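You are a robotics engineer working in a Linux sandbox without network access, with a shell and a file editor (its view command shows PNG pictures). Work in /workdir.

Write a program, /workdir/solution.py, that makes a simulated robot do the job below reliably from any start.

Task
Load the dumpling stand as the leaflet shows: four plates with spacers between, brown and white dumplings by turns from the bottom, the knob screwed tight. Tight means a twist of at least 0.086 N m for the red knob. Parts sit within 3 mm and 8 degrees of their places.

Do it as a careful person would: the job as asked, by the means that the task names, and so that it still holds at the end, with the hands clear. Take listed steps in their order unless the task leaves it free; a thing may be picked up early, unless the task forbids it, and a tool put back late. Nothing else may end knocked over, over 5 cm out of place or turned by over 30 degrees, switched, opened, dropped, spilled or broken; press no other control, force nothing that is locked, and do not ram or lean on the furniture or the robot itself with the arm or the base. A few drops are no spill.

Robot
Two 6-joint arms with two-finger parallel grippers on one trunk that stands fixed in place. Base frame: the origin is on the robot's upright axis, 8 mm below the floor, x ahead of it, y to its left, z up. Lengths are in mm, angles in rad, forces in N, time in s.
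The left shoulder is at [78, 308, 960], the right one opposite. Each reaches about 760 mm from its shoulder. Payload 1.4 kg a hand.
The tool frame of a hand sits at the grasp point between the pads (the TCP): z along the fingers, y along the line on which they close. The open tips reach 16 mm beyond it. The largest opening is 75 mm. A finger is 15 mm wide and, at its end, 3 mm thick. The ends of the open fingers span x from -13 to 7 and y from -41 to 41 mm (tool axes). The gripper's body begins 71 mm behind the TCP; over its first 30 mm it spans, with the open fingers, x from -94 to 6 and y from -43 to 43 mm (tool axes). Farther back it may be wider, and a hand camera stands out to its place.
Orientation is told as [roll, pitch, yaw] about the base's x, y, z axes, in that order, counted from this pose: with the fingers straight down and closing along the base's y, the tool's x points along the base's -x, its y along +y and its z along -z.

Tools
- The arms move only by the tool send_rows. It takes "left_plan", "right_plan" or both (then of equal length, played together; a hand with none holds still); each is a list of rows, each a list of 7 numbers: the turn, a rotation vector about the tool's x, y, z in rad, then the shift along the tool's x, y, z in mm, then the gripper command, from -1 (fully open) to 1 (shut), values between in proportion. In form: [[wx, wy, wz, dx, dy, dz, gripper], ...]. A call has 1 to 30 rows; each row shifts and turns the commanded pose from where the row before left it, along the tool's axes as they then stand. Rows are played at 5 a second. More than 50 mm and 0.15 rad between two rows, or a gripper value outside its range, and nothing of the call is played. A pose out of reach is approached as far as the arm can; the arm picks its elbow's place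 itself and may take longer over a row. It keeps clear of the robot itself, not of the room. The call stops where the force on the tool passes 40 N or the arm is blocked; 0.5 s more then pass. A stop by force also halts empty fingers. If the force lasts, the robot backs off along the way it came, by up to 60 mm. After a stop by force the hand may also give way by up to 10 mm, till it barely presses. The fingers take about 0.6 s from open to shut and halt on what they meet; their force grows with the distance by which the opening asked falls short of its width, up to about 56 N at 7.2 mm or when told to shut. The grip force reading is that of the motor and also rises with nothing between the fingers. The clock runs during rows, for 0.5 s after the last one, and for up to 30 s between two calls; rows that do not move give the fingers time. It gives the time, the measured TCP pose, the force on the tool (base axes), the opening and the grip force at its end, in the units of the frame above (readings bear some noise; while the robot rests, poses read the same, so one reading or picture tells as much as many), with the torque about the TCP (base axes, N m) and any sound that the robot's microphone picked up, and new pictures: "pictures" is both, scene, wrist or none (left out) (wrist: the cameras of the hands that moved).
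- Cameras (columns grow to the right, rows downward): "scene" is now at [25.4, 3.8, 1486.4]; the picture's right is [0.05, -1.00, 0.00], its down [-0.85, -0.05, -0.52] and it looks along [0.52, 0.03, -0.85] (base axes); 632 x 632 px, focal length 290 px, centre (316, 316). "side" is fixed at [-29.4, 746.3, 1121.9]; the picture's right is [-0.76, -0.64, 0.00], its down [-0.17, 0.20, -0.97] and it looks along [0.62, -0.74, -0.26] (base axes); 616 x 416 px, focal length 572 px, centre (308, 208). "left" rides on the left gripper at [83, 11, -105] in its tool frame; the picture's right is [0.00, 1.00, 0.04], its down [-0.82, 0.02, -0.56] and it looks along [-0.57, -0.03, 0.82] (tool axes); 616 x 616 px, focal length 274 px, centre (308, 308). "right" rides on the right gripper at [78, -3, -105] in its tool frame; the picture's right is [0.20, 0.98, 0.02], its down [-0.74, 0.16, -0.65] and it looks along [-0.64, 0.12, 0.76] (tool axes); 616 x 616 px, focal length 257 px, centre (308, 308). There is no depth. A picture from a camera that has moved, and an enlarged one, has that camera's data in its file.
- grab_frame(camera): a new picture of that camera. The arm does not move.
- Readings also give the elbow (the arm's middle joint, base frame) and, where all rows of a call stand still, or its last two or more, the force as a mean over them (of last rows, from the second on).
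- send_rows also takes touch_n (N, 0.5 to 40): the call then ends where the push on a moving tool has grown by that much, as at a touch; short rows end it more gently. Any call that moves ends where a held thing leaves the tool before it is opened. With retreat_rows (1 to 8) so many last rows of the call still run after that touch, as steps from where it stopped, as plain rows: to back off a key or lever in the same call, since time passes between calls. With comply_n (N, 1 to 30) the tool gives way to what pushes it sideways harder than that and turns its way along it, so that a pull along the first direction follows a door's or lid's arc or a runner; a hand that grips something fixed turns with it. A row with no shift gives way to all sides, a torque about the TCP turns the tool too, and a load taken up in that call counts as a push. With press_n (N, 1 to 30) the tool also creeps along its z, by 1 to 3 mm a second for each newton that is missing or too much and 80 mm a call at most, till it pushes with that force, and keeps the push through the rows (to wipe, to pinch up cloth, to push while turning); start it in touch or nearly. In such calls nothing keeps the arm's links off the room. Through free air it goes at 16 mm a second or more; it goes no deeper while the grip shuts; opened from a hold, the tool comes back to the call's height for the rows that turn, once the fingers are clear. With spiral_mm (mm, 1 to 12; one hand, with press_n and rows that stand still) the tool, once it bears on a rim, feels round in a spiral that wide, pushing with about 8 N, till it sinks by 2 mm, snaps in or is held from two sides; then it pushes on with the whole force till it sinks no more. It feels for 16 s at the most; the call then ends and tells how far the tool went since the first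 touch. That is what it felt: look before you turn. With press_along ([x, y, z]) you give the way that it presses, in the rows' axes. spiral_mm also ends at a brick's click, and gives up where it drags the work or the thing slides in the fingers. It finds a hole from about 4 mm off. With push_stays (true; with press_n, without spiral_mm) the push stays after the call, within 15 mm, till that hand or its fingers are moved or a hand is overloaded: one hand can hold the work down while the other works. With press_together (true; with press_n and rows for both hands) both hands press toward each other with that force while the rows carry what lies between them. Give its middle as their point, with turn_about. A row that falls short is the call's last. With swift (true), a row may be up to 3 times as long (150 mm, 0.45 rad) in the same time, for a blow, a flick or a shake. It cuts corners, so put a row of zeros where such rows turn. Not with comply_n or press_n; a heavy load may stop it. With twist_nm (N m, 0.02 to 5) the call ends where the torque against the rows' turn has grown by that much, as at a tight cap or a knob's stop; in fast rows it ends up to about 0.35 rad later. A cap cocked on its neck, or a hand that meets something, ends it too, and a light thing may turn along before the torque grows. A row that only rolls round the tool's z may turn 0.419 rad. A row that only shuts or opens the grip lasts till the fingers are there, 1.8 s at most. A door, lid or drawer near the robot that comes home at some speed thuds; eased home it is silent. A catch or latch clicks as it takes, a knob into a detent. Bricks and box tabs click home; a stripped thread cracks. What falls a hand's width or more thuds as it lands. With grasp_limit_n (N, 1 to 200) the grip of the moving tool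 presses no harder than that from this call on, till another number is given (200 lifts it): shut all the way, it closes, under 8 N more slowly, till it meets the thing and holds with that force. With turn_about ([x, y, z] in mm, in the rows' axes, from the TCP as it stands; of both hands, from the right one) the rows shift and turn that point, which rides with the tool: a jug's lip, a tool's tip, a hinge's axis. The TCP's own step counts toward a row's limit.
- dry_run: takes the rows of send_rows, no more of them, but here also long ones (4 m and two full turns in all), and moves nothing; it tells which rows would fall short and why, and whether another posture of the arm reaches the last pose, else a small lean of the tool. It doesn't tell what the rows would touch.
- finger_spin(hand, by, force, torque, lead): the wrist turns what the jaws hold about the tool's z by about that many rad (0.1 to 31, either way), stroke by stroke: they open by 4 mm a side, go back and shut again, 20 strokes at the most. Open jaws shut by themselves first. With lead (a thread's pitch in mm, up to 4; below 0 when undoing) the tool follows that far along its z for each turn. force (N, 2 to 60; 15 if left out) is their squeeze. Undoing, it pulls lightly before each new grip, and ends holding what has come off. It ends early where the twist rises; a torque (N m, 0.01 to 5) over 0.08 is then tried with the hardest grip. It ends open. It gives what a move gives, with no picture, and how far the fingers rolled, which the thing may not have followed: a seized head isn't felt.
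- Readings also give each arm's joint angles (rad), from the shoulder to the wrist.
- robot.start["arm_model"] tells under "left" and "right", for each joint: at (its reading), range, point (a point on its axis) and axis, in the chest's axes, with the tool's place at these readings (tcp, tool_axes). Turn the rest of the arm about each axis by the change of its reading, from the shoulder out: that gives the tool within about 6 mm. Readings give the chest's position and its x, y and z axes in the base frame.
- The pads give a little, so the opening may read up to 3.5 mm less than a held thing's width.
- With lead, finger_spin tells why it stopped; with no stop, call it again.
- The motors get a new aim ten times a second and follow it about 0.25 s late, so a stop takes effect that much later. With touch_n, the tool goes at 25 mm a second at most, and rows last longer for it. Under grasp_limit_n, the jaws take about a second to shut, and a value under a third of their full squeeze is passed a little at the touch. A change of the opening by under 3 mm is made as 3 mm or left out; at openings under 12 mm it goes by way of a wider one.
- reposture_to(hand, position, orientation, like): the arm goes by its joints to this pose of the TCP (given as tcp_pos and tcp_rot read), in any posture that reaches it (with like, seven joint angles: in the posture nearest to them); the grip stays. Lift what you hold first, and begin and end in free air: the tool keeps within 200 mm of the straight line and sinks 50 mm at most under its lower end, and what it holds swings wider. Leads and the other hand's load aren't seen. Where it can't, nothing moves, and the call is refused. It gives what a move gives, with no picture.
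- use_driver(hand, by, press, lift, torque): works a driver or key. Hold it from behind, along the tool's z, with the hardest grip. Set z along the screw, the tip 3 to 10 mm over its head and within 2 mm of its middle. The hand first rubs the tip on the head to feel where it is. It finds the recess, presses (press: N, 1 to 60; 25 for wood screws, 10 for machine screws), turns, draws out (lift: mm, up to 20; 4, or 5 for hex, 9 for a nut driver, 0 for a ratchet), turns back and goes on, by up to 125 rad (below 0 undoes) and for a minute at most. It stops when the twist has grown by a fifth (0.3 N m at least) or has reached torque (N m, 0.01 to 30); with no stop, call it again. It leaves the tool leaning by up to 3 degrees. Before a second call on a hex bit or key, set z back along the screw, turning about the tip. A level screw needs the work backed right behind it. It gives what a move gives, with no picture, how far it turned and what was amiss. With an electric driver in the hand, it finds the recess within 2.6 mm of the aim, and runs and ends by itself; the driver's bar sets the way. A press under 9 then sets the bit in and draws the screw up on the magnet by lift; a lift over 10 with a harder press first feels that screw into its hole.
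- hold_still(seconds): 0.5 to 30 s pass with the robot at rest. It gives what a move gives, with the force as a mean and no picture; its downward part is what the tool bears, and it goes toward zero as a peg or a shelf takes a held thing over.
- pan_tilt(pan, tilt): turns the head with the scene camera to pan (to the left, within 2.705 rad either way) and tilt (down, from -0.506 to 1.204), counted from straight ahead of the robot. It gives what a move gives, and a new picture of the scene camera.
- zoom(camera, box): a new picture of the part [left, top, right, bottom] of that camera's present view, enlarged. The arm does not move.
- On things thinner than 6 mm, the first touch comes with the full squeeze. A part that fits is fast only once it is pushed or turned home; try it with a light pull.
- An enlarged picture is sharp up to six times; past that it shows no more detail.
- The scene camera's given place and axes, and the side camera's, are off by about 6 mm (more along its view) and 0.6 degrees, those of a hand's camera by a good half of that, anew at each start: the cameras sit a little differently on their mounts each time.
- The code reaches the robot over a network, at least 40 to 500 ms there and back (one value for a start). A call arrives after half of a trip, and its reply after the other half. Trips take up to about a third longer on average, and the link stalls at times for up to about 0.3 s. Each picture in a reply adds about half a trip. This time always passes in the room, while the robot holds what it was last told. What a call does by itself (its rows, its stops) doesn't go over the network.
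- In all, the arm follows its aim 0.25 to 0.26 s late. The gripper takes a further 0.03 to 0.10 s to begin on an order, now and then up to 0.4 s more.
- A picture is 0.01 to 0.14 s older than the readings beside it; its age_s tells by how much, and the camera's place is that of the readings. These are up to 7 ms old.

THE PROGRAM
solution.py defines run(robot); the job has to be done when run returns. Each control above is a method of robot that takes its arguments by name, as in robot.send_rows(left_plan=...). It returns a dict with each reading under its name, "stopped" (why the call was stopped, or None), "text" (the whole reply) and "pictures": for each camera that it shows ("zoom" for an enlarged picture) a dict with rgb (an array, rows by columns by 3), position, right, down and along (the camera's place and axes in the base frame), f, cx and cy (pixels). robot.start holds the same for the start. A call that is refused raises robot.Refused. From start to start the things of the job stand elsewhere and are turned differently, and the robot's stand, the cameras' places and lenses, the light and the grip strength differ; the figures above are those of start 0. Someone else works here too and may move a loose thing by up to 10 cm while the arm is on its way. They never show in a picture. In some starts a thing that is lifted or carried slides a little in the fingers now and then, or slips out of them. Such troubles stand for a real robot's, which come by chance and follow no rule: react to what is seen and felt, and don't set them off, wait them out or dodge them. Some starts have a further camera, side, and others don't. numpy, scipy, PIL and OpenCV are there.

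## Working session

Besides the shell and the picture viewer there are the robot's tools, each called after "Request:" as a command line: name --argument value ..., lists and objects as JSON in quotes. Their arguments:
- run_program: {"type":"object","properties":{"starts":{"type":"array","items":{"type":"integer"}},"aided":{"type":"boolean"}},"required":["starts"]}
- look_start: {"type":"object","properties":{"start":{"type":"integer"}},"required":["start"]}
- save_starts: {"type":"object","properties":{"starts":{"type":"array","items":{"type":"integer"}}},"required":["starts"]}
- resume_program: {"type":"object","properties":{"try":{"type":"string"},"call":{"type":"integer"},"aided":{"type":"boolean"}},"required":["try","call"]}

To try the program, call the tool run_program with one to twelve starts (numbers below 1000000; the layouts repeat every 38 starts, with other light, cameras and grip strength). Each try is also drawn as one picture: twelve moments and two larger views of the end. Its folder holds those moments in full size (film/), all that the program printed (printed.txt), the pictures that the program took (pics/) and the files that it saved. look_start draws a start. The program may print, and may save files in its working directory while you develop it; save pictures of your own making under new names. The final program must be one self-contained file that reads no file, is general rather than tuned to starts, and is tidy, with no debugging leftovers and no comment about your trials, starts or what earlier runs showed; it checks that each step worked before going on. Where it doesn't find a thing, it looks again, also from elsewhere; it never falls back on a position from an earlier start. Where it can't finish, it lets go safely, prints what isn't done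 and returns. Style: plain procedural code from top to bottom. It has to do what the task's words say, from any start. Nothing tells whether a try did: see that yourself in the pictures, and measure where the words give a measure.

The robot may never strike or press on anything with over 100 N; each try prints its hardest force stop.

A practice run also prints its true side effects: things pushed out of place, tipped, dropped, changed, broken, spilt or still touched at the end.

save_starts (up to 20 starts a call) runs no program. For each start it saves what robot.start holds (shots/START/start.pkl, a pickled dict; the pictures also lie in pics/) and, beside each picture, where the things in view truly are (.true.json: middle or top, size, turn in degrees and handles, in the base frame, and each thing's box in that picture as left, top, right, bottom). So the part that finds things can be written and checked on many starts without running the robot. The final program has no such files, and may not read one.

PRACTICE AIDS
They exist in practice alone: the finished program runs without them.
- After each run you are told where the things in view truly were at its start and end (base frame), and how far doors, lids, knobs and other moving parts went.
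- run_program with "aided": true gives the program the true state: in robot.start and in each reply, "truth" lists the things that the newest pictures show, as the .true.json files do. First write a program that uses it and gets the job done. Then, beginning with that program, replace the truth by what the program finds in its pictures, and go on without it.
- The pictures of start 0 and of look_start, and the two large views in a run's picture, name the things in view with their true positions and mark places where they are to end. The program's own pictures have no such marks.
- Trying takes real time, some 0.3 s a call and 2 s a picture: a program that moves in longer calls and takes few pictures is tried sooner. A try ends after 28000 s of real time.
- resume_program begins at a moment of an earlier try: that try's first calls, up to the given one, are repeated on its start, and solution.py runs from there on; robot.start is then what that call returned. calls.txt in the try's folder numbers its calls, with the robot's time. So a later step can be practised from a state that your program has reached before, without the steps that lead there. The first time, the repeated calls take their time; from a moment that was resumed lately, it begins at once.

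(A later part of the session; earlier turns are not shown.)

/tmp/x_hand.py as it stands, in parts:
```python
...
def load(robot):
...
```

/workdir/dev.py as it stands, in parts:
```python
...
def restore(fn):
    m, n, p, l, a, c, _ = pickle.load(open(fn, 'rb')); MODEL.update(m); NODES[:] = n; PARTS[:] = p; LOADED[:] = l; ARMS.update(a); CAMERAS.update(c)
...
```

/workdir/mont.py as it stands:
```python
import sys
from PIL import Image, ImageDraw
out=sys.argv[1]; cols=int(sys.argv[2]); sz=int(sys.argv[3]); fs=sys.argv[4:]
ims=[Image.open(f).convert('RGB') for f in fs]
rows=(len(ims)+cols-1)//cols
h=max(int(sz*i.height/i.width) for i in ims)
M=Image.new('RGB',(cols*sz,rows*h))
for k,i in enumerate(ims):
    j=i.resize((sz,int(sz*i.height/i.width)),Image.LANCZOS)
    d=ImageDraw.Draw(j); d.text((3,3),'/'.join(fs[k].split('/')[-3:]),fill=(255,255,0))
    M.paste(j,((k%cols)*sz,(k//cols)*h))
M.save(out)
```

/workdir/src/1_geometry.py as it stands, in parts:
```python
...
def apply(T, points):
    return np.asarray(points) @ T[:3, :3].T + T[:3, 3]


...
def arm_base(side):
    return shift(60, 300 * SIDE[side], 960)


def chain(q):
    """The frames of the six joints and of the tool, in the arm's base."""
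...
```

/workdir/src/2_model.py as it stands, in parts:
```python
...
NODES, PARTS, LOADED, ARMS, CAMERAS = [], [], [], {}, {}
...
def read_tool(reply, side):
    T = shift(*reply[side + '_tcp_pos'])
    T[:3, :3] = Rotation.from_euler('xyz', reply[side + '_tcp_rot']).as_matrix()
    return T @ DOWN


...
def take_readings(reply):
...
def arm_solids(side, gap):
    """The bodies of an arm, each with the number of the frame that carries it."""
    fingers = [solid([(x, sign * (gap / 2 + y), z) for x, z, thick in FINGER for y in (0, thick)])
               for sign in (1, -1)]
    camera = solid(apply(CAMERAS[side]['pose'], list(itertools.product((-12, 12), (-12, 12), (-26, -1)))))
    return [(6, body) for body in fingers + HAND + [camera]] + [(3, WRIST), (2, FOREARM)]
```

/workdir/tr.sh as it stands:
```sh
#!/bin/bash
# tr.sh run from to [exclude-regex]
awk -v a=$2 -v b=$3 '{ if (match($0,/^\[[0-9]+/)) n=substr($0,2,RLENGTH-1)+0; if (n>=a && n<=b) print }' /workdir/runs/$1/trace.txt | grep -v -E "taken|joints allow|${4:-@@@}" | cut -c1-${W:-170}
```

```bash
cd /workdir && W=200 ./tr.sh 011_start0 498 516 "settle"; echo ...;  W=200 ./tr.sh 011_start0 598 640 "settle"
```

```text
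[498 914s] look right sight<start_on_rod s=0.966 6 pl0*:0.73/1(0.3 0.2 0.1|0.1 0.0)
[499 916s] TRUTH steamer plate (628.0, -28.0, 958.0, 0, 106.0)
[499 916s]   drive left 1 [ 0 -1  1 -1 -1  0] [  0.   -1.2   4.9 -10.7  -3.5  -0. ] F [3.8, -2.9, 0.6] gap 18.20
[500 917s] TRUTH steamer plate (631.0, -30.0, 965.0, 1, 106.0)
[500 917s]   drive left 1 [ 0  1 -1  0  0 -1] [ 0.   6.3  2.6 -0.  -0.  -1.4] F [-3.1, 1.5, -1.5] gap 18.20
[501 918s] TRUTH steamer plate (631.0, -30.0, 959.0, 0, 106.0)
[501 918s]   drive left 1 [0 1 0 0 0 0] [-0.  -1.8  0.  -0.  -0.  -0. ] F [-4.3, 3.1, -2.5] gap 18.20
[502 920s] TRUTH steamer plate (630.0, -30.0, 939.0, 1, 106.0)
[502 920s]   drive left 5 [0 1 0 0 0 0] [ -0.   -1.3 -13.6  14.4   0.    0. ] F [-3.2, 1.7, -1.6] gap 18.20
[502 920s] NOTE dip -19.06 [-0.   0.5]
[503 922s] TRUTH steamer plate (630.0, -30.0, 918.0, 0, 105.0)
[503 922s]   drive left 8 [ 1 -1  1 -1 -1  1] [ -0.7   0.4   8.2 -10.    4.   -0.5] F [3.4, -1.8, -0.2] gap 18.20
[504 925s] TRUTH steamer plate (630.0, -30.0, 894.0, 1, 105.0)
[504 925s]   drive left 8 [-1  1  1 -1  1 -1] [ -1.    3.7 -10.8   6.5  -1.    5.4] F [0.0, -0.9, 0.1] gap 18.20
[505 927s] TRUTH steamer plate (630.0, -30.0, 873.0, 0, 105.0)
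[505 927s]   drive left 7 [ 1  1  1 -1 -1  1] [ 1.   1.3 -3.3  0.3  3.1 -4.2] F [0.2, 0.0, -0.1] gap 18.20
[505 927s] NOTE lowered 0.42
[507 932s]   drive left 10 [-1 -1  1 -1  1 -1] [  1.8   4.5  10.2   9.9 -11.   -1.1] F [1.7, -0.9, -0.2] gap 27.10
[508 935s]   drive left 12 [ 1  1 -1  1 -1  1] [ 0.  -0.8  1.6 15.2 -2.5  2. ] F [-3.3, 0.4, -1.2] gap 74.90
[509 935s] look left inspect<thread s=0.966 9 
[510 935s] look right inspect<thread s=0.966 7 
[510 935s] NOTE placed True [ 0.31 -0.41  0.55 -0.   -0.   -0.  ]
[510 935s] STEP 11 dumpling []
[511 939s] TEXT send_rows ['right hand out of reach, approached as far as the arm can: row 13 (row 13: the arm would meet the other arm; short by 5.0 mm and 0.035 rad)']
[511 939s]   drive right 14 [ 1  1 -1  1 -1  1] [ 18.1  36.4 -53.   32.1 -39.2  51.1] F [-1.4, -1.8, -0.6] gap 0.00
[512 939s] look left turn_plate<present_well s=0.966 7 
[513 939s] look right turn_plate<present_well s=0.966 4 
[514 943s]   drive right 8 [ 1  1  1 -1 -1  1] [ 13.   34.3 -66.4  43.8 -31.2  46.8] F [-1.0, -1.0, 0.6] gap 0.00
[515 944s] TRUTH black spacer (630.0, -31.0, 851.0, 0, 46.0)
[515 944s]   drive right 1 [ 1  1 -1  1 -1  1] [ 12.8  30.7 -53.9  30.9 -31.6  44.5] F [-1.8, -1.9, 0.4] gap 0.00
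[516 945s]   drive right 1 [ 1  1 -1  1 -1  1] [  6.1  31.2 -53.9  31.1 -27.2  39.6] F [-0.9, -0.9, 0.0] gap 0.00
...
[598 1063s] TRUTH brown dumpling (660.0, -8.0, 882.0, 3, 71.0)
[598 1063s] TRUTH black spacer (630.0, -30.0, 851.0, 1, 44.0)
[598 1063s] TRUTH steamer plate (630.0, -31.0, 874.0, 3, 7.0)
[598 1063s]   drive right 22 [ 1  1 -1  1 -1  1] [ -3.3  38.4 -83.2  74.2  -3.5  11.2] F [-1.7, -1.5, 0.0] gap 0.00
[599 1063s] seek pl0 [0.27 0.26 0.22 0.3  0.33 0.35 0.45 0.63 0.76 0.75]
[599 1063s] look left turn_plate<present_well s=0.966 8 
[599 1063s] NOTE turn left -5.78 slip -20.92
[600 1066s] TRUTH brown dumpling (661.0, -9.0, 882.0, 3, 68.0)
[600 1066s] TRUTH black spacer (631.0, -30.0, 851.0, 1, 43.0)
[600 1066s] TRUTH white dumpling (597.0, -11.0, 838.0, 0, -3.0)
[600 1066s] TRUTH steamer plate (630.0, -31.0, 874.0, 3, 4.0)
[600 1066s]   drive right 6 [ 1  1 -1  1 -1  1] [ -2.1  40.3 -87.3  75.   -3.3  11.7] F [-2.2, -1.7, 0.5] gap 0.00
[601 1066s] seek pl0 [0.74 0.74]
[601 1066s] look left turn_plate<present_well s=0.966 8 
[601 1066s] NOTE turn left -2.91 slip -23.83
[602 1068s] TRUTH brown dumpling (662.0, -11.0, 882.0, 3, 66.0)
[602 1068s] TRUTH black spacer (631.0, -30.0, 851.0, 1, 42.0)
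[602 1068s] TRUTH steamer plate (630.0, -31.0, 874.0, 3, 2.0)
[602 1068s] TRUTH black spacer (630.0, -30.0, 806.0, 0, 41.0)
[602 1068s]   drive right 5 [ 1  1 -1  1 -1  1] [  0.4  43.  -93.   81.5  -7.4  17. ] F [-2.1, -1.9, 0.0] gap 0.00
[603 1068s] seek pl0 [0.76 0.77]
[603 1068s] look left turn_plate<present_well s=0.966 8 
[603 1068s] NOTE turn left -0.65 slip -24.49
[604 1070s] TEXT send_rows ['right hand out of reach, approached as far as the arm can: row 2 (row 2: the arm would meet the other arm; short by 5.0 mm and 0.0 rad)']
[604 1070s] TRUTH steamer plate (630.0, -31.0, 829.0, 0, 120.0)
[604 1070s] TRUTH brown dumpling (663.0, -13.0, 882.0, 1, 64.0)
[604 1070s] TRUTH steamer plate (630.0, -31.0, 874.0, 1, -1.0)
[604 1070s]   drive right 8 [-1 -1 -1  1  0 -1] [  -8.1   12.9 -158.9  184.2   -0.    10.6] F [1.8, 2.4, -0.1] gap 0.00
[605 1074s] TRUTH brown dumpling (631.0, 8.0, 881.0, 3, 122.0)
[605 1074s] TRUTH black spacer (630.0, -31.0, 851.0, 1, 44.0)
[605 1074s] TRUTH steamer plate (630.0, -30.0, 874.0, 3, 58.0)
[605 1074s]   drive right 15 [-1  1 -1  1  1 -1] [  -5.   -30.8 -103.9  111.6    6.5   16.6] F [-3.2, 0.1, -0.2] gap 74.90
[606 1074s] look left inspect<turn_plate s=0.966 10 pl0:0.27/1 br9:0.29/0
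[607 1074s] look right inspect<turn_plate s=0.966 9 pl0:0.25/2 pl1:0.55/2 br9:0.13/1
[608 1077s]   drive right 5 [-1 -1 -1  1  1  1] [  -2.4   -8.6 -100.3  106.2    1.9   17.8] F [0.1, -1.0, -0.6] gap 74.90
[608 1077s] PLAN 30.44 br7 [ 515. -377.  769.] right [-20.  45.] [596. -13. 861.] 
[609 1081s] TRUTH brown dumpling (516.0, -380.0, 777.0, 0, 160.0)
[609 1081s]   drive right 17 [-1  1  1 -1 -1  1] [   8.  -140.2    2.7  151.5  -14.8    9.6] F [0.8, 0.0, 1.3] gap 46.10
[610 1081s] look right pick<fetch s=0.966 3 
[611 1083s] TRUTH brown dumpling (517.0, -380.0, 777.0, 0, 162.0)
[611 1083s]   drive right 2 [-1 -1 -1  1 -1  0] [  1.6 -95.6  41.1 105.1 -10.9   9.2] F [0.7, -0.3, 0.7] gap 46.10
[612 1084s]   drive right 1 [ 0 -1  1  1 -1  0] [ -0.  -97.5   9.3 103.7  -2.1  12.3] F [-0.2, -0.6, 0.3] gap 46.10
[613 1085s]   drive right 1 [ 0 -1  0  1 -1  1] [  0.  -96.8  21.7 104.7  -5.3   7.7] F [-0.1, 0.4, 0.0] gap 46.10
[614 1086s]   drive right 1 [ 0 -1  1  1 -1  1] [  0.  -97.2  -2.7  98.2  -2.9   5.4] F [0.4, 0.5, -0.2] gap 46.10
[615 1088s]   drive right 1 [ 0 -1  0  1  0  1] [ -0.  -98.2   6.9  93.1  -0.    2.8] F [-0.4, -0.1, -0.7] gap 46.10
[616 1089s]   drive right 1 [ 0 -1  0  1 -1  1] [ -0.  -96.8   8.8  92.5   0.9   4.4] F [0.3, 0.4, -0.7] gap 46.10
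[617 1090s]   drive right 1 [ 0 -1  0  1  0  1] [ -0.  -93.8  -0.   94.3  -0.    3.7] F [-0.4, -0.2, -0.9] gap 46.10
[618 1091s]   drive right 1 [ 0 -1  0  1  0  1] [ -0.  -92.7  -0.   93.6   0.    2.3] F [0.8, 0.0, -0.6] gap 46.10
[619 1092s]   drive right 1 [ 0 -1  0  1  0  1] [ -0.  -91.9  -0.   92.6  -0.    1.2] F [0.4, 0.3, -1.2] gap 46.10
[620 1093s]   drive right 1 [ 0 -1  0  1  0  0] [  0.  -91.4  -0.   85.2  -8.2   9. ] F [0.9, 0.7, -0.7] gap 46.10
[621 1094s]   drive right 1 [ 0 -1  0  1 -1  1] [  0.  -91.5   0.   74.8   2.5   3.1] F [-0.1, -0.3, -1.6] gap 46.10
[622 1096s] TRUTH brown dumpling (573.0, -389.0, 777.0, 0, -153.0)
[622 1096s] TRUTH brown dumpling (520.0, -381.0, 777.0, 0, 162.0)
[622 1096s] TRUTH white dumpling (529.0, -228.0, 777.0, 0, -137.0)
[622 1096s]   drive right 3 [-1 -1 -1  1  1  1] [  3.9 -61.9  26.2  56.6 -11.6   2.9] F [-1.1, 0.1, 1.0] gap 46.10
[623 1096s] look right pick<fetch s=0.966 3 
[624 1097s]   drive right 1 [ 0 -1  1  1  0  0] [ -0.  -57.    9.4  84.3  10.4  25.5] F [0.2, 0.3, 3.3] gap 46.10
[625 1098s]   drive right 1 [ 0 -1  0  1  1  1] [ -0.  -58.8  29.6  79.5  -0.1  10.3] F [-1.6, 0.1, 2.5] gap 46.10
[626 1099s]   drive right 1 [ 0 -1  1  1  0  1] [  0.  -58.    6.1  94.3  -0.    9.3] F [-0.2, 1.3, 3.6] gap 46.10
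[627 1100s]   drive right 1 [ 0 -1  0  1  0  1] [ -0.  -59.   11.4  98.1   0.   11.1] F [-0.7, 0.9, 1.6] gap 46.10
[628 1102s]   drive right 1 [ 0 -1  0  1  0  1] [ -0.  -58.2   8.7  99.7   8.3  10.6] F [-0.6, 1.2, 2.7] gap 46.10
[629 1103s]   drive right 1 [ 0 -1  0  1  1  1] [ -0.  -57.9  16.2  92.3  -3.4   7.2] F [-2.1, 0.0, 3.0] gap 46.10
[630 1104s]   drive right 1 [ 0 -1  1  1  0 -1] [  0.  -59.3   8.   93.4   0.   12. ] F [0.9, 0.6, 5.3] gap 46.10
[631 1105s]   drive right 1 [ 0 -1  0  1  0  1] [ -0.  -59.8  24.   88.7   0.   10.8] F [-0.8, -0.5, 2.6] gap 46.10
[632 1106s]   drive right 1 [ 0 -1  0  1  0  1] [ -0.  -58.9   0.  106.4  -0.   12.4] F [-1.0, 0.0, 2.9] gap 46.10
[633 1107s]   drive right 1 [ 0 -1  0  1  0  1] [ -0.  -58.6  -0.  110.    0.   11.4] F [-0.9, 0.1, 1.9] gap 46.10
[634 1110s] TRUTH brown dumpling (578.0, -396.0, 777.0, 0, -146.0)
[634 1110s] TRUTH brown dumpling (511.0, -373.0, 776.0, 0, 161.0)
[634 1110s] NOTE gap 0.00 31.88
[634 1110s] NOTE TROUBLE the fingers did not get hold of the dumpling
[634 1110s] STEP 12 dumpling [('pl0', 2)]
[635 1112s] TRUTH brown dumpling (588.0, -397.0, 777.0, 0, -142.0)
[635 1112s] TRUTH brown dumpling (517.0, -373.0, 777.0, 0, 162.0)
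[635 1112s] TRUTH white dumpling (534.0, -228.0, 777.0, 0, -137.0)
[636 1115s] TRUTH brown dumpling (572.0, -401.0, 777.0, 0, -144.0)
[636 1115s] TRUTH brown dumpling (483.0, -370.0, 777.0, 1, 159.0)
[636 1115s] TRUTH white dumpling (526.0, -231.0, 777.0, 0, -139.0)
[636 1115s]   drive right 10 [ 1 -1  1  1 -1  1] [  0.9 -95.3 -17.   65.8 -10.1   7.8] F [0.4, -0.8, -0.6] gap 10.10
[637 1121s] TRUTH brown dumpling (483.0, -370.0, 777.0, 0, 159.0)
[637 1121s]   drive left 27 [ 1  1 -1  1  1  1] [-5.4 -4.9  7.5  3.5  1.8 -4.7] F [-0.7, -0.1, -1.6] gap 74.90
[638 1126s] TRUTH brown dumpling (442.0, -376.0, 777.0, 0, 150.0)
[638 1126s]   drive right 23 [-1  1 -1  1  1 -1] [ -30.3  -38.7 -110.5  103.3   26.9    0.5] F [-0.1, 1.0, -1.0] gap 10.10
```

```bash
cd /workdir && cat > t9.py <<'E'
from dev import *
import glob
def gapbetween():
    P=[]
    for side,arm in ARMS.items():
        pts=[]
        for joint, body in arm_solids(side, arm['gap']):
            mesh = (2 * body['corners'] + body['corners'][:, None]).reshape(-1, 3) / 3
            pts.append(apply(arm_base(side) @ chain(arm['q'])[joint], mesh))
        P.append(pts)
    D=np.array([[cKDTree(a).query(b)[0].min() for b in P[1]] for a in P[0]])
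    return D.min().round(),np.unravel_index(D.argmin(),D.shape)
for s in (0,11,16,19):
    d=f'runs/011_start{s}'
    restore(sorted(glob.glob(d+'/c0*.pkl'))[2])
    log=pickle.load(open(d+'/log.pkl','rb'))
    out=[]
    for n,(name,kw,r) in enumerate(log):
        if name=='send_rows':
            take_readings(r); g=gapbetween(); out.append((g[0],n,int(g[1][0]),int(g[1][1])))
            if 'meet' in r['text']: print('MEET',n,g, read_tool(r,'left')[:3,3], read_tool(r,'right')[:3,3])
    print(s,[tuple(map(int,o)) for o in sorted(out)[:12]])
    if s==0: print(log[511][2]['text']); print(log[511][2].keys()); print(np.array(log[511][1]['right_plan']))
E
python3 t9.py
```

```text
MEET 511 (np.float64(11.0), (np.int64(1), np.int64(6))) [ 550.6  126.2 1017.8] [591.5  -1.8 926.4]
MEET 604 (np.float64(7.0), (np.int64(1), np.int64(6))) [ 550.7  126.2 1017.9] [589.6   4.7 902.1]
0 [(2, 602, 1, 6), (5, 600, 1, 6), (7, 517, 1, 6), (7, 519, 1, 6), (7, 521, 1, 6), (7, 522, 1, 6), (7, 604, 1, 6), (9, 516, 1, 6), (10, 347, 1, 6), (11, 511, 1, 6), (11, 515, 1, 6), (11, 520, 1, 6)]
time_s: 939.3
left_tcp_pos: [550.6, 126.2, 1017.8]
left_tcp_rot: [0.035, -0.768, -1.112]
left_ft_force: [-2.6, 0.9, -0.7]
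left_moment: [-0.02, 0.0, 0.02]
left_finger_gap: 74.9
left_gripper_force: 0.1
left_joint angles: [0.223, 0.62, 0.0, 0.972, 0.977, 1.028, -0.71]
left_elbow: [229.2, 262.1, 1175.0]
right_tcp_pos: [591.5, -1.8, 926.4]
right_tcp_rot: [0.044, -0.981, -0.122]
right_ft_force: [-1.4, -1.8, -0.6]
right_moment: [0.02, 0.02, 0.03]
right_finger_gap: 0.0
right_gripper_force: 43.5
right_joint angles: [0.63, 0.813, 0.0, 1.147, 0.328, 2.136, 0.468]
right_elbow: [231.0, -174.9, 1141.0]
right hand out of reach, approached as far as the arm can: row 13 (row 13: the arm would meet the other arm; short by 5.0 mm and 0.035 rad)
right joints allow a turn about the tool's z of: [1.571, 0.0]
chest position: [0.1, 0.0, 960.0]
chest axes: [[1.0, 0.0, 0.0], [0.0, 1.0, 0.0], [0.0, 0.0, 1.0]]
head pan, tilt: [0.002, 1.0]
dict_keys(['stopped', 'text', 'time_s', 'left_tcp_pos', 'left_tcp_rot', 'left_ft_force', 'left_moment', 'left_finger_gap', 'left_gripper_force', 'left_joint angles', 'left_elbow', 'right_tcp_pos', 'right_tcp_rot', 'right_ft_force', 'right_moment', 'right_finger_gap', 'right_gripper_force', 'right_joint angles', 'right_elbow', 'right hand out of reach, approached as far as the arm can', "right joints allow a turn about the tool's z of", 'chest position', 'chest axes', 'head pan, tilt', 'truth', 'pictures'])
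[[  0.05  -0.01   0.01  -5.49  -0.97  -4.97   1.  ]
 [  0.03  -0.01   0.03  -3.05   2.57   7.46   1.  ]
 [  0.05  -0.02   0.05  -4.39   4.43  11.41   1.  ]
 [  0.06  -0.02   0.06  -5.07   6.65  14.38   1.  ]
 [  0.06   0.01   0.08   5.72   9.42  27.74   1.  ]
 [  0.08  -0.02   0.07  -4.19  11.58  17.34   1.  ]
 [  0.08  -0.03   0.08  -2.86  13.73  17.19   1.  ]
 [  0.08  -0.05   0.08 -10.87  15.3   14.3    1.  ]
 [  0.08  -0.02   0.08   0.88  15.99  14.34   1.  ]
 [  0.08  -0.     0.06   7.16  13.96  11.04   1.  ]
 [  0.06  -0.02   0.06   2.83  13.7    9.27   1.  ]
 [  0.05  -0.01   0.05   3.02  10.95   6.52   1.  ]
 [  0.03  -0.01   0.03   2.34   7.22   3.89   1.  ]
 [  0.01  -0.     0.01   0.98   2.56   1.24   1.  ]
 [  0.     0.     0.     0.    -0.    -0.     1.  ]]
11 [(12, 256, 1, 6), (22, 399, 1, 6), (24, 254, 1, 6), (24, 397, 1, 6), (26, 401, 1, 6), (28, 252, 1, 6), (32, 546, 1, 6), (33, 106, 1, 6), (34, 104, 1, 6), (39, 102, 1, 6), (39, 548, 1, 6), (45, 90, 1, 6)]
16 [(12, 553, 6, 0), (30, 549, 6, 2), (32, 263, 1, 6), (33, 548, 6, 2), (34, 545, 6, 2), (34, 546, 6, 2), (34, 547, 6, 2), (35, 542, 6, 2), (36, 541, 6, 2), (36, 550, 6, 0), (37, 538, 6, 2), (38, 552, 6, 0)]
19 [(20, 560, 1, 6), (21, 411, 1, 6), (21, 562, 1, 6), (25, 413, 1, 6), (25, 558, 1, 6), (26, 409, 1, 6), (31, 407, 1, 6), (37, 263, 1, 6), (37, 265, 1, 6), (39, 261, 1, 6), (46, 53, 6, 0), (47, 102, 1, 6)]
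```

```bash
cd /workdir && W=200 ./tr.sh 011_start0 396 420 "settle|  drive"; echo ...;  W=200 ./tr.sh 011_start0 138 192 "settle|TRUTH steamer" | cut -c1-140
```

```text
[397 711s] look left inspect<set_in s=0.966 10 
[398 711s] look right inspect<set_in s=0.966 9 
[398 711s] NOTE placed True [-0.35 -0.52] 3.48 0.33
[398 711s] STEP 9 spacer []
[398 711s] PLAN 25.56 sp20 [494.   7. 763.] right [25. 53.] [630. -30. 837.] 
[400 717s] look right pick<fetch s=0.966 11 
[400 717s] NOTE TROUBLE the spacer is not where it was
[400 717s] STEP 9 spacer []
[405 731s] look scene survey<recover s=0.966 15 
[405 731s] look scene survey<recover s=0.966 2 
[405 731s] look scene survey<recover s=0.966 8 
[407 744s] PLAN 25.91 sp20 [494.   7. 763.] right [25. 53.] [631. -30. 836.] 
[409 749s] look right pick<fetch s=0.966 12 
[409 749s] NOTE TROUBLE the spacer is not where it was
[409 749s] STEP 9 spacer []
[414 762s] look scene survey<recover s=0.966 15 
[414 762s] look scene survey<recover s=0.966 2 
[414 762s] look scene survey<recover s=0.966 8 
[416 776s] PLAN 28.28 sp19 [519.  58. 763.] right [18. 53.] [631. -30. 836.] 
[418 781s] look right pick<fetch s=0.966 14 pl2:0.63/14(0.2 0.2 -0.1|1.2 -0.0)
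...
[138 281s]   drive right 10 [ 1 -1  1  1 -1  1] [-0.  -2.6 -5.1 -4.1 -0.6  1.8] F [1.5, 1.4, -0.3] gap 39.60
[139 285s]   drive right 15 [-1  1 -1  1  1 -1] [ -0.4   7.2 -11.9  13.1   2.3  -3.5] F [-2.4, 0.5, -1.2] gap 74.90
[140 285s] look left inspect<set_in s=0.966 10 
[141 285s] look right inspect<set_in s=0.966 8 
[141 285s] NOTE placed True [ 0.85 -0.  ] 3.37 0.23
[141 285s] STEP 2 dumpling []
[142 290s] TRUTH stand foot (629.0, -27.0, 850.0, 1, 170.0)
[142 290s] TRUTH brown dumpling (598.0, -5.0, 794.0, 1, -115.0)
[142 290s]   drive right 15 [ 1  1 -1  1 -1  1] [ 3.   8.1  1.4 -1.8 -1.6  6. ] F [-3.8, -3.6, -0.4] gap 0.00
[143 290s] look left turn_plate<present_well s=0.966 6 pl3:0.55/4 st4:0.50/7
[144 290s] look right turn_plate<present_well s=0.966 7 
[145 293s] TRUTH stand foot (629.0, -26.0, 850.0, 2, 170.0)
[145 293s] TRUTH brown dumpling (598.0, -5.0, 794.0, 2, -115.0)
[145 293s]   drive right 8 [ 1  1  1 -1 -1  1] [  5.1   7.8 -10.3  20.   -3.5  -0.3] F [-0.5, -1.5, 1.5] gap 0.00
[146 294s]   drive right 1 [ 1  0  1 -1 -1  1] [5.6 0.  4.9 4.  1.6 0.1] F [0.9, -1.9, 1.5] gap 0.00
[147 295s] TRUTH stand foot (628.0, -28.0, 850.0, 1, 170.0)
[147 295s] TRUTH brown dumpling (598.0, -5.0, 794.0, 2, -117.0)
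[147 295s]   drive right 1 [1 0 1 0 0 1] [ 5.1  0.  -2.7 13.1 -0.  -1.7] F [1.8, -2.1, 1.7] gap 0.00
[148 296s] TRUTH stand foot (628.0, -27.0, 850.0, 1, 170.0)
[148 296s]   drive right 1 [1 0 0 0 0 1] [ 4.3  0.   0.  -0.   0.  -1.9] F [0.7, -0.9, 0.9] gap 0.00
[149 297s]   drive right 1 [1 0 0 0 0 0] [ 4. -0.  0.  0.  0. -0.] F [-0.7, -3.1, 0.4] gap 0.00
[149 297s] NOTE turn left -70.00 slip 0.00
[150 303s] TRUTH brown dumpling (641.0, 6.0, 794.0, 3, 170.0)
[150 303s]   drive right 22 [ 1  1 -1  1 -1  1] [-11.4  -3.    5.4  -5.8   3.3   2.9] F [-0.8, -2.2, 2.2] gap 0.00
[151 303s] seek pl3 [0.19 0.17 0.2  0.16 0.17 0.25 0.24 0.29 0.48 0.7 ]
[151 303s] look left turn_plate<present_well s=0.966 4 pl3:0.65/9(2.2 -0.4 1.0|2.6 -4.6)
[151 303s] NOTE turn left -44.30 slip 4.48
[152 307s] TRUTH brown dumpling (659.0, -8.0, 794.0, 4, 134.0)
[152 307s]   drive right 16 [ 1  1 -1  1 -1  1] [-9.7 -1.   4.1 -4.8  3.2  4.2] F [-2.4, -1.4, 1.8] gap 0.00
[153 307s] seek pl3 [0.26 0.28 0.55 0.64 0.69 0.7  0.7 ]
[153 307s] look left turn_plate<present_well s=0.967 3 
[153 307s] NOTE turn left -8.90 slip -4.41
[154 310s] TRUTH brown dumpling (662.0, -12.0, 795.0, 4, 127.0)
[154 310s]   drive right 7 [ 1  1 -1  1 -1  1] [-11.1   1.4  -1.9  -0.3   4.6   3.5] F [-2.6, -2.9, 0.8] gap 0.00
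[155 310s] seek pl3 [0.62 0.69 0.69]
[155 310s] look left turn_plate<present_well s=0.967 3 
[155 310s] NOTE turn left -1.68 slip -6.10
[156 313s] TRUTH brown dumpling (662.0, -13.0, 793.0, 0, 127.0)
[156 313s]   drive right 8 [ 0 -1 -1  1  0  0] [-18.6  -7.5  -3.7   0.4   6.6   0. ] F [0.7, -0.3, -0.9] gap 0.00
[157 318s]   drive right 17 [-1  1 -1  1  1 -1] [-6.4 -8.4  9.  -7.4 -0.7  3. ] F [-0.9, 0.2, -1.0] gap 74.40
[158 318s] look left inspect<turn_plate s=0.967 10 pl3:0.70/9(-0.4 -0.7 0.4|4.0 0.1)
[159 318s] look right inspect<turn_plate s=0.967 7 
[159 318s] PLAN 30.44 br5 [ 587. -298.  769.] right [ 0. 45.] [596.  -7. 772.] 
[160 324s]   drive right 15 [-1  1  1 -1 -1  1] [-6.  -3.   2.4 -7.9 -0.1 -0.3] F [0.2, -0.4, 1.1] gap 45.60
[161 324s] look right pick<fetch s=0.967 10 
[162 326s]   drive right 5 [-1  1 -1 -1 -1  1] [ -5.9  -4.5  10.5 -17.6  -1.5  -5. ] F [-1.8, -0.1, 0.6] gap 45.60
[163 327s]   drive right 1 [-1  0  0 -1  0 -1] [-5.   0.   0.   0.9  0.   0.4] F [0.1, 0.4, 0.2] gap 45.60
[164 328s]   drive right 1 [-1  0  0  0  0  0] [-1.  0. -0.  0. -0. -0.] F [-0.3, 0.3, 1.2] gap 45.60
[165 330s]   drive right 6 [-1  1 -1 -1 -1  1] [ 0.9 -1.2 -0.3 -0.2  3.3 -4.9] F [-0.5, -0.6, 1.6] gap 45.60
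[166 330s] look right pick<fetch s=0.967 10 st4:0.61/12(-1.3 1.3 -0.3|0.1 0.2) wh16:0.49/3
[167 332s]   drive right 1 [ 0  1  0 -1  1 -1] [-0.  -2.3  0.   1.8 -2.   0.6] F [0.3, 0.4, 1.1] gap 45.60
[168 335s] TRUTH brown dumpling (586.0, -298.0, 777.0, 0, -152.0)
[168 335s] NOTE gap 28.10 31.90
[169 336s] TRUTH brown dumpling (582.0, -298.0, 803.0, 1, -152.0)
[169 336s]   drive right 5 [ 0 -1 -1  1  0  0] [ 0.  -0.3 -5.4 -7.4  0.   0. ] F [-0.9, -0.5, -0.6] gap 28.10
[170 336s] look right pick<fetch s=0.967 10 br5*:0.96/0(0.0 0.3 0.3|0.4 0.0)
[170 336s] NOTE hold 15.19 [18.63  0.  ] tilt 45.79
[171 342s] TRUTH brown dumpling (593.0, -7.0, 829.0, 1, -133.0)
[171 342s]   drive right 21 [ 1  1 -1  1 -1  1] [-3.5  6.  -3.7 -4.5 -0.2 -2.2] F [-1.1, -1.2, -0.3] gap 28.10
[172 342s] look right sight<set_in s=0.966 6 br5*:0.95/0(-0.1 0.1 0.1|0.2 -0.0)
[173 342s] look left sight<set_in s=0.966 8 br5*:1.00/0(-0.2 -0.1 0.2|0.3 -0.2)
[174 346s] TRUTH stand foot (632.0, -29.0, 851.0, 2, 170.0)
[174 346s] TRUTH brown dumpling (605.0, -5.0, 821.0, 4, -134.0)
[174 346s] TRUTH brown dumpling (664.0, -13.0, 794.0, 2, 127.0)
[174 346s]   drive right 8 [-1  1  1 -1 -1  0] [-2.  27.9 -2.4 30.6 13.4 -0. ] F [-3.2, -1.2, 4.3] gap 28.10
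[175 346s] look right sight<set_in s=0.966 6 pl3:0.39/2 pl2:0.26/1 pl1:0.28/1 br5*:0.98/0(-0.1 -0.0 -0.1|0.1 0.1) sp18:0.28/7
[176 346s] look left sight<set_in s=0.966 8 pl3:0.22/2 st4:0.08/0 br5*:0.30/1(0.8 -0.0 -0.0|0.2 -0.2)
[177 347s] TRUTH stand foot (632.0, -29.0, 851.0, 2, 171.0)
[177 347s] TRUTH brown dumpling (607.0, -5.0, 821.0, 4, -134.0)
[177 347s] TRUTH brown dumpling (664.0, -13.0, 794.0, 2, 128.0)
[177 347s]   drive right 1 [0 1 0 1 1 1] [-0.  30.4  8.  22.2  8.1  3.9] F [-3.4, -2.3, 3.6] gap 28.10
[178 348s]   drive right 1 [0 1 0 1 1 1] [-0.  30.1  0.  30.   7.9  2.5] F [-6.3, -2.2, 5.6] gap 28.10
[179 350s] TRUTH stand foot (633.0, -29.0, 851.0, 2, 170.0)
[179 350s] TRUTH brown dumpling (608.0, -4.0, 821.0, 4, -134.0)
[179 350s] TRUTH brown dumpling (664.0, -13.0, 794.0, 3, 127.0)
[179 350s]   drive right 1 [0 1 0 1 1 0] [-0.  27.2  8.8 32.1  8.4  0. ] F [-4.9, -1.4, 6.0] gap 28.10
[180 351s] TRUTH stand foot (633.0, -29.0, 852.0, 3, 170.0)
[180 351s] TRUTH brown dumpling (610.0, -3.0, 821.0, 4, -134.0)
[180 351s] TRUTH brown dumpling (665.0, -12.0, 794.0, 3, 127.0)
[180 351s]   drive right 1 [0 1 0 1 1 1] [-0.  23.3 15.3 36.2  7.2  3.8] F [-6.3, -3.0, 5.3] gap 28.10
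[181 352s] TRUTH stand foot (631.0, -30.0, 850.0, 1, 172.0)
[181 352s] TRUTH brown dumpling (595.0, -7.0, 793.0, 3, -131.0)
[181 352s] TRUTH brown dumpling (662.0, -11.0, 795.0, 3, 129.0)
[181 352s]   drive right 1 [0 1 0 1 1 1] [ -0.  -12.7   6.6  -1.1  -7.   -3.8] F [-3.3, -2.5, 3.3] gap 28.10
[182 353s] TRUTH brown dumpling (594.0, -8.0, 792.0, 3, -131.0)
[182 353s] TRUTH brown dumpling (661.0, -11.0, 795.0, 3, 130.0)
[182 353s]   drive right 1 [ 0 -1  0  0 -1 -1] [  0.   -5.8  -0.  -14.3  -2.6  -0.7] F [-3.3, -0.6, 1.7] gap 27.80
[183 354s] TRUTH brown dumpling (662.0, -11.0, 795.0, 3, 130.0)
[183 354s]   drive right 1 [ 0 -1  0 -1  0 -1] [ 0.  -5.7  0.  -7.8 -0.  -6.4] F [-0.9, -0.5, 0.7] gap 27.80
[184 356s]   drive right 1 [ 0 -1  0 -1 -1  0] [-0.  -5.6  0.  -7.5 -1.7 -0. ] F [-1.2, -1.1, 0.4] gap 27.80
[185 357s] TRUTH stand foot (630.0, -30.0, 850.0, 0, 173.0)
[185 357s] TRUTH brown dumpling (593.0, -9.0, 792.0, 3, -130.0)
[185 357s] TRUTH brown dumpling (661.0, -11.0, 795.0, 3, 131.0)
[185 357s]   drive right 1 [ 0 -1  0 -1  0 -1] [ -0.   -1.5 -15.8  -6.9  -0.   -3.2] F [-0.9, -0.2, -0.1] gap 27.80
[186 358s] TRUTH brown dumpling (570.0, -388.0, 777.0, 0, -153.0)
[186 358s] TRUTH brown dumpling (661.0, -10.0, 795.0, 3, 131.0)
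[186 358s]   drive right 1 [ 0 -1  0 -1  0 -1] [ -0.   -4.1  -0.  -14.8  -0.    1. ] F [-0.6, 0.4, 0.0] gap 27.80
[187 359s] TRUTH brown dumpling (594.0, -8.0, 792.0, 4, -131.0)
[187 359s] TRUTH brown dumpling (662.0, -12.0, 794.0, 4, 128.0)
[188 362s] TRUTH stand foot (630.0, -31.0, 850.0, 0, 173.0)
[188 362s] TRUTH brown dumpling (594.0, -10.0, 793.0, 0, -128.0)
[188 362s] TRUTH brown dumpling (662.0, -12.0, 793.0, 0, 131.0)
[188 362s] TRUTH brown dumpling (459.0, -265.0, 777.0, 0, 46.0)
[188 362s]   drive right 10 [ 1 -1  1  1 -1  1] [  0.1  -7.4  -2.1 -10.7  -7.9  -1.2] F [1.5, 0.9, -0.9] gap 37.00
[189 366s]   drive right 15 [-1  1 -1  1  1 -1] [  1.7 -12.7  -5.1  -4.4 -10.8   6.3] F [-1.5, 0.9, -1.2] gap 74.90
[190 366s] look left inspect<set_in s=0.966 10 
[191 366s] look right inspect<set_in s=0.966 9 
[191 366s] NOTE placed True [-0.67 -2.73] 3.29 1.22
[191 366s] NOTE TROUBLE the dumpling does not sit in the middle of its well
[191 366s] STEP 2 dumpling []
[192 373s]   drive left 27 [ 1  1 -1  1  1  1] [-1.4  9.2 -6.2  1.1  2.9 -5.2] F [0.1, -0.2, -0.3] gap 74.90
```

```bash
cd /workdir && python3 mont.py pics/m.png 3 560 runs/011_start0/o0400.jpg runs/011_start0/o0151.jpg runs/011_start0/o0512.jpg
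```

```text
(no output)
```

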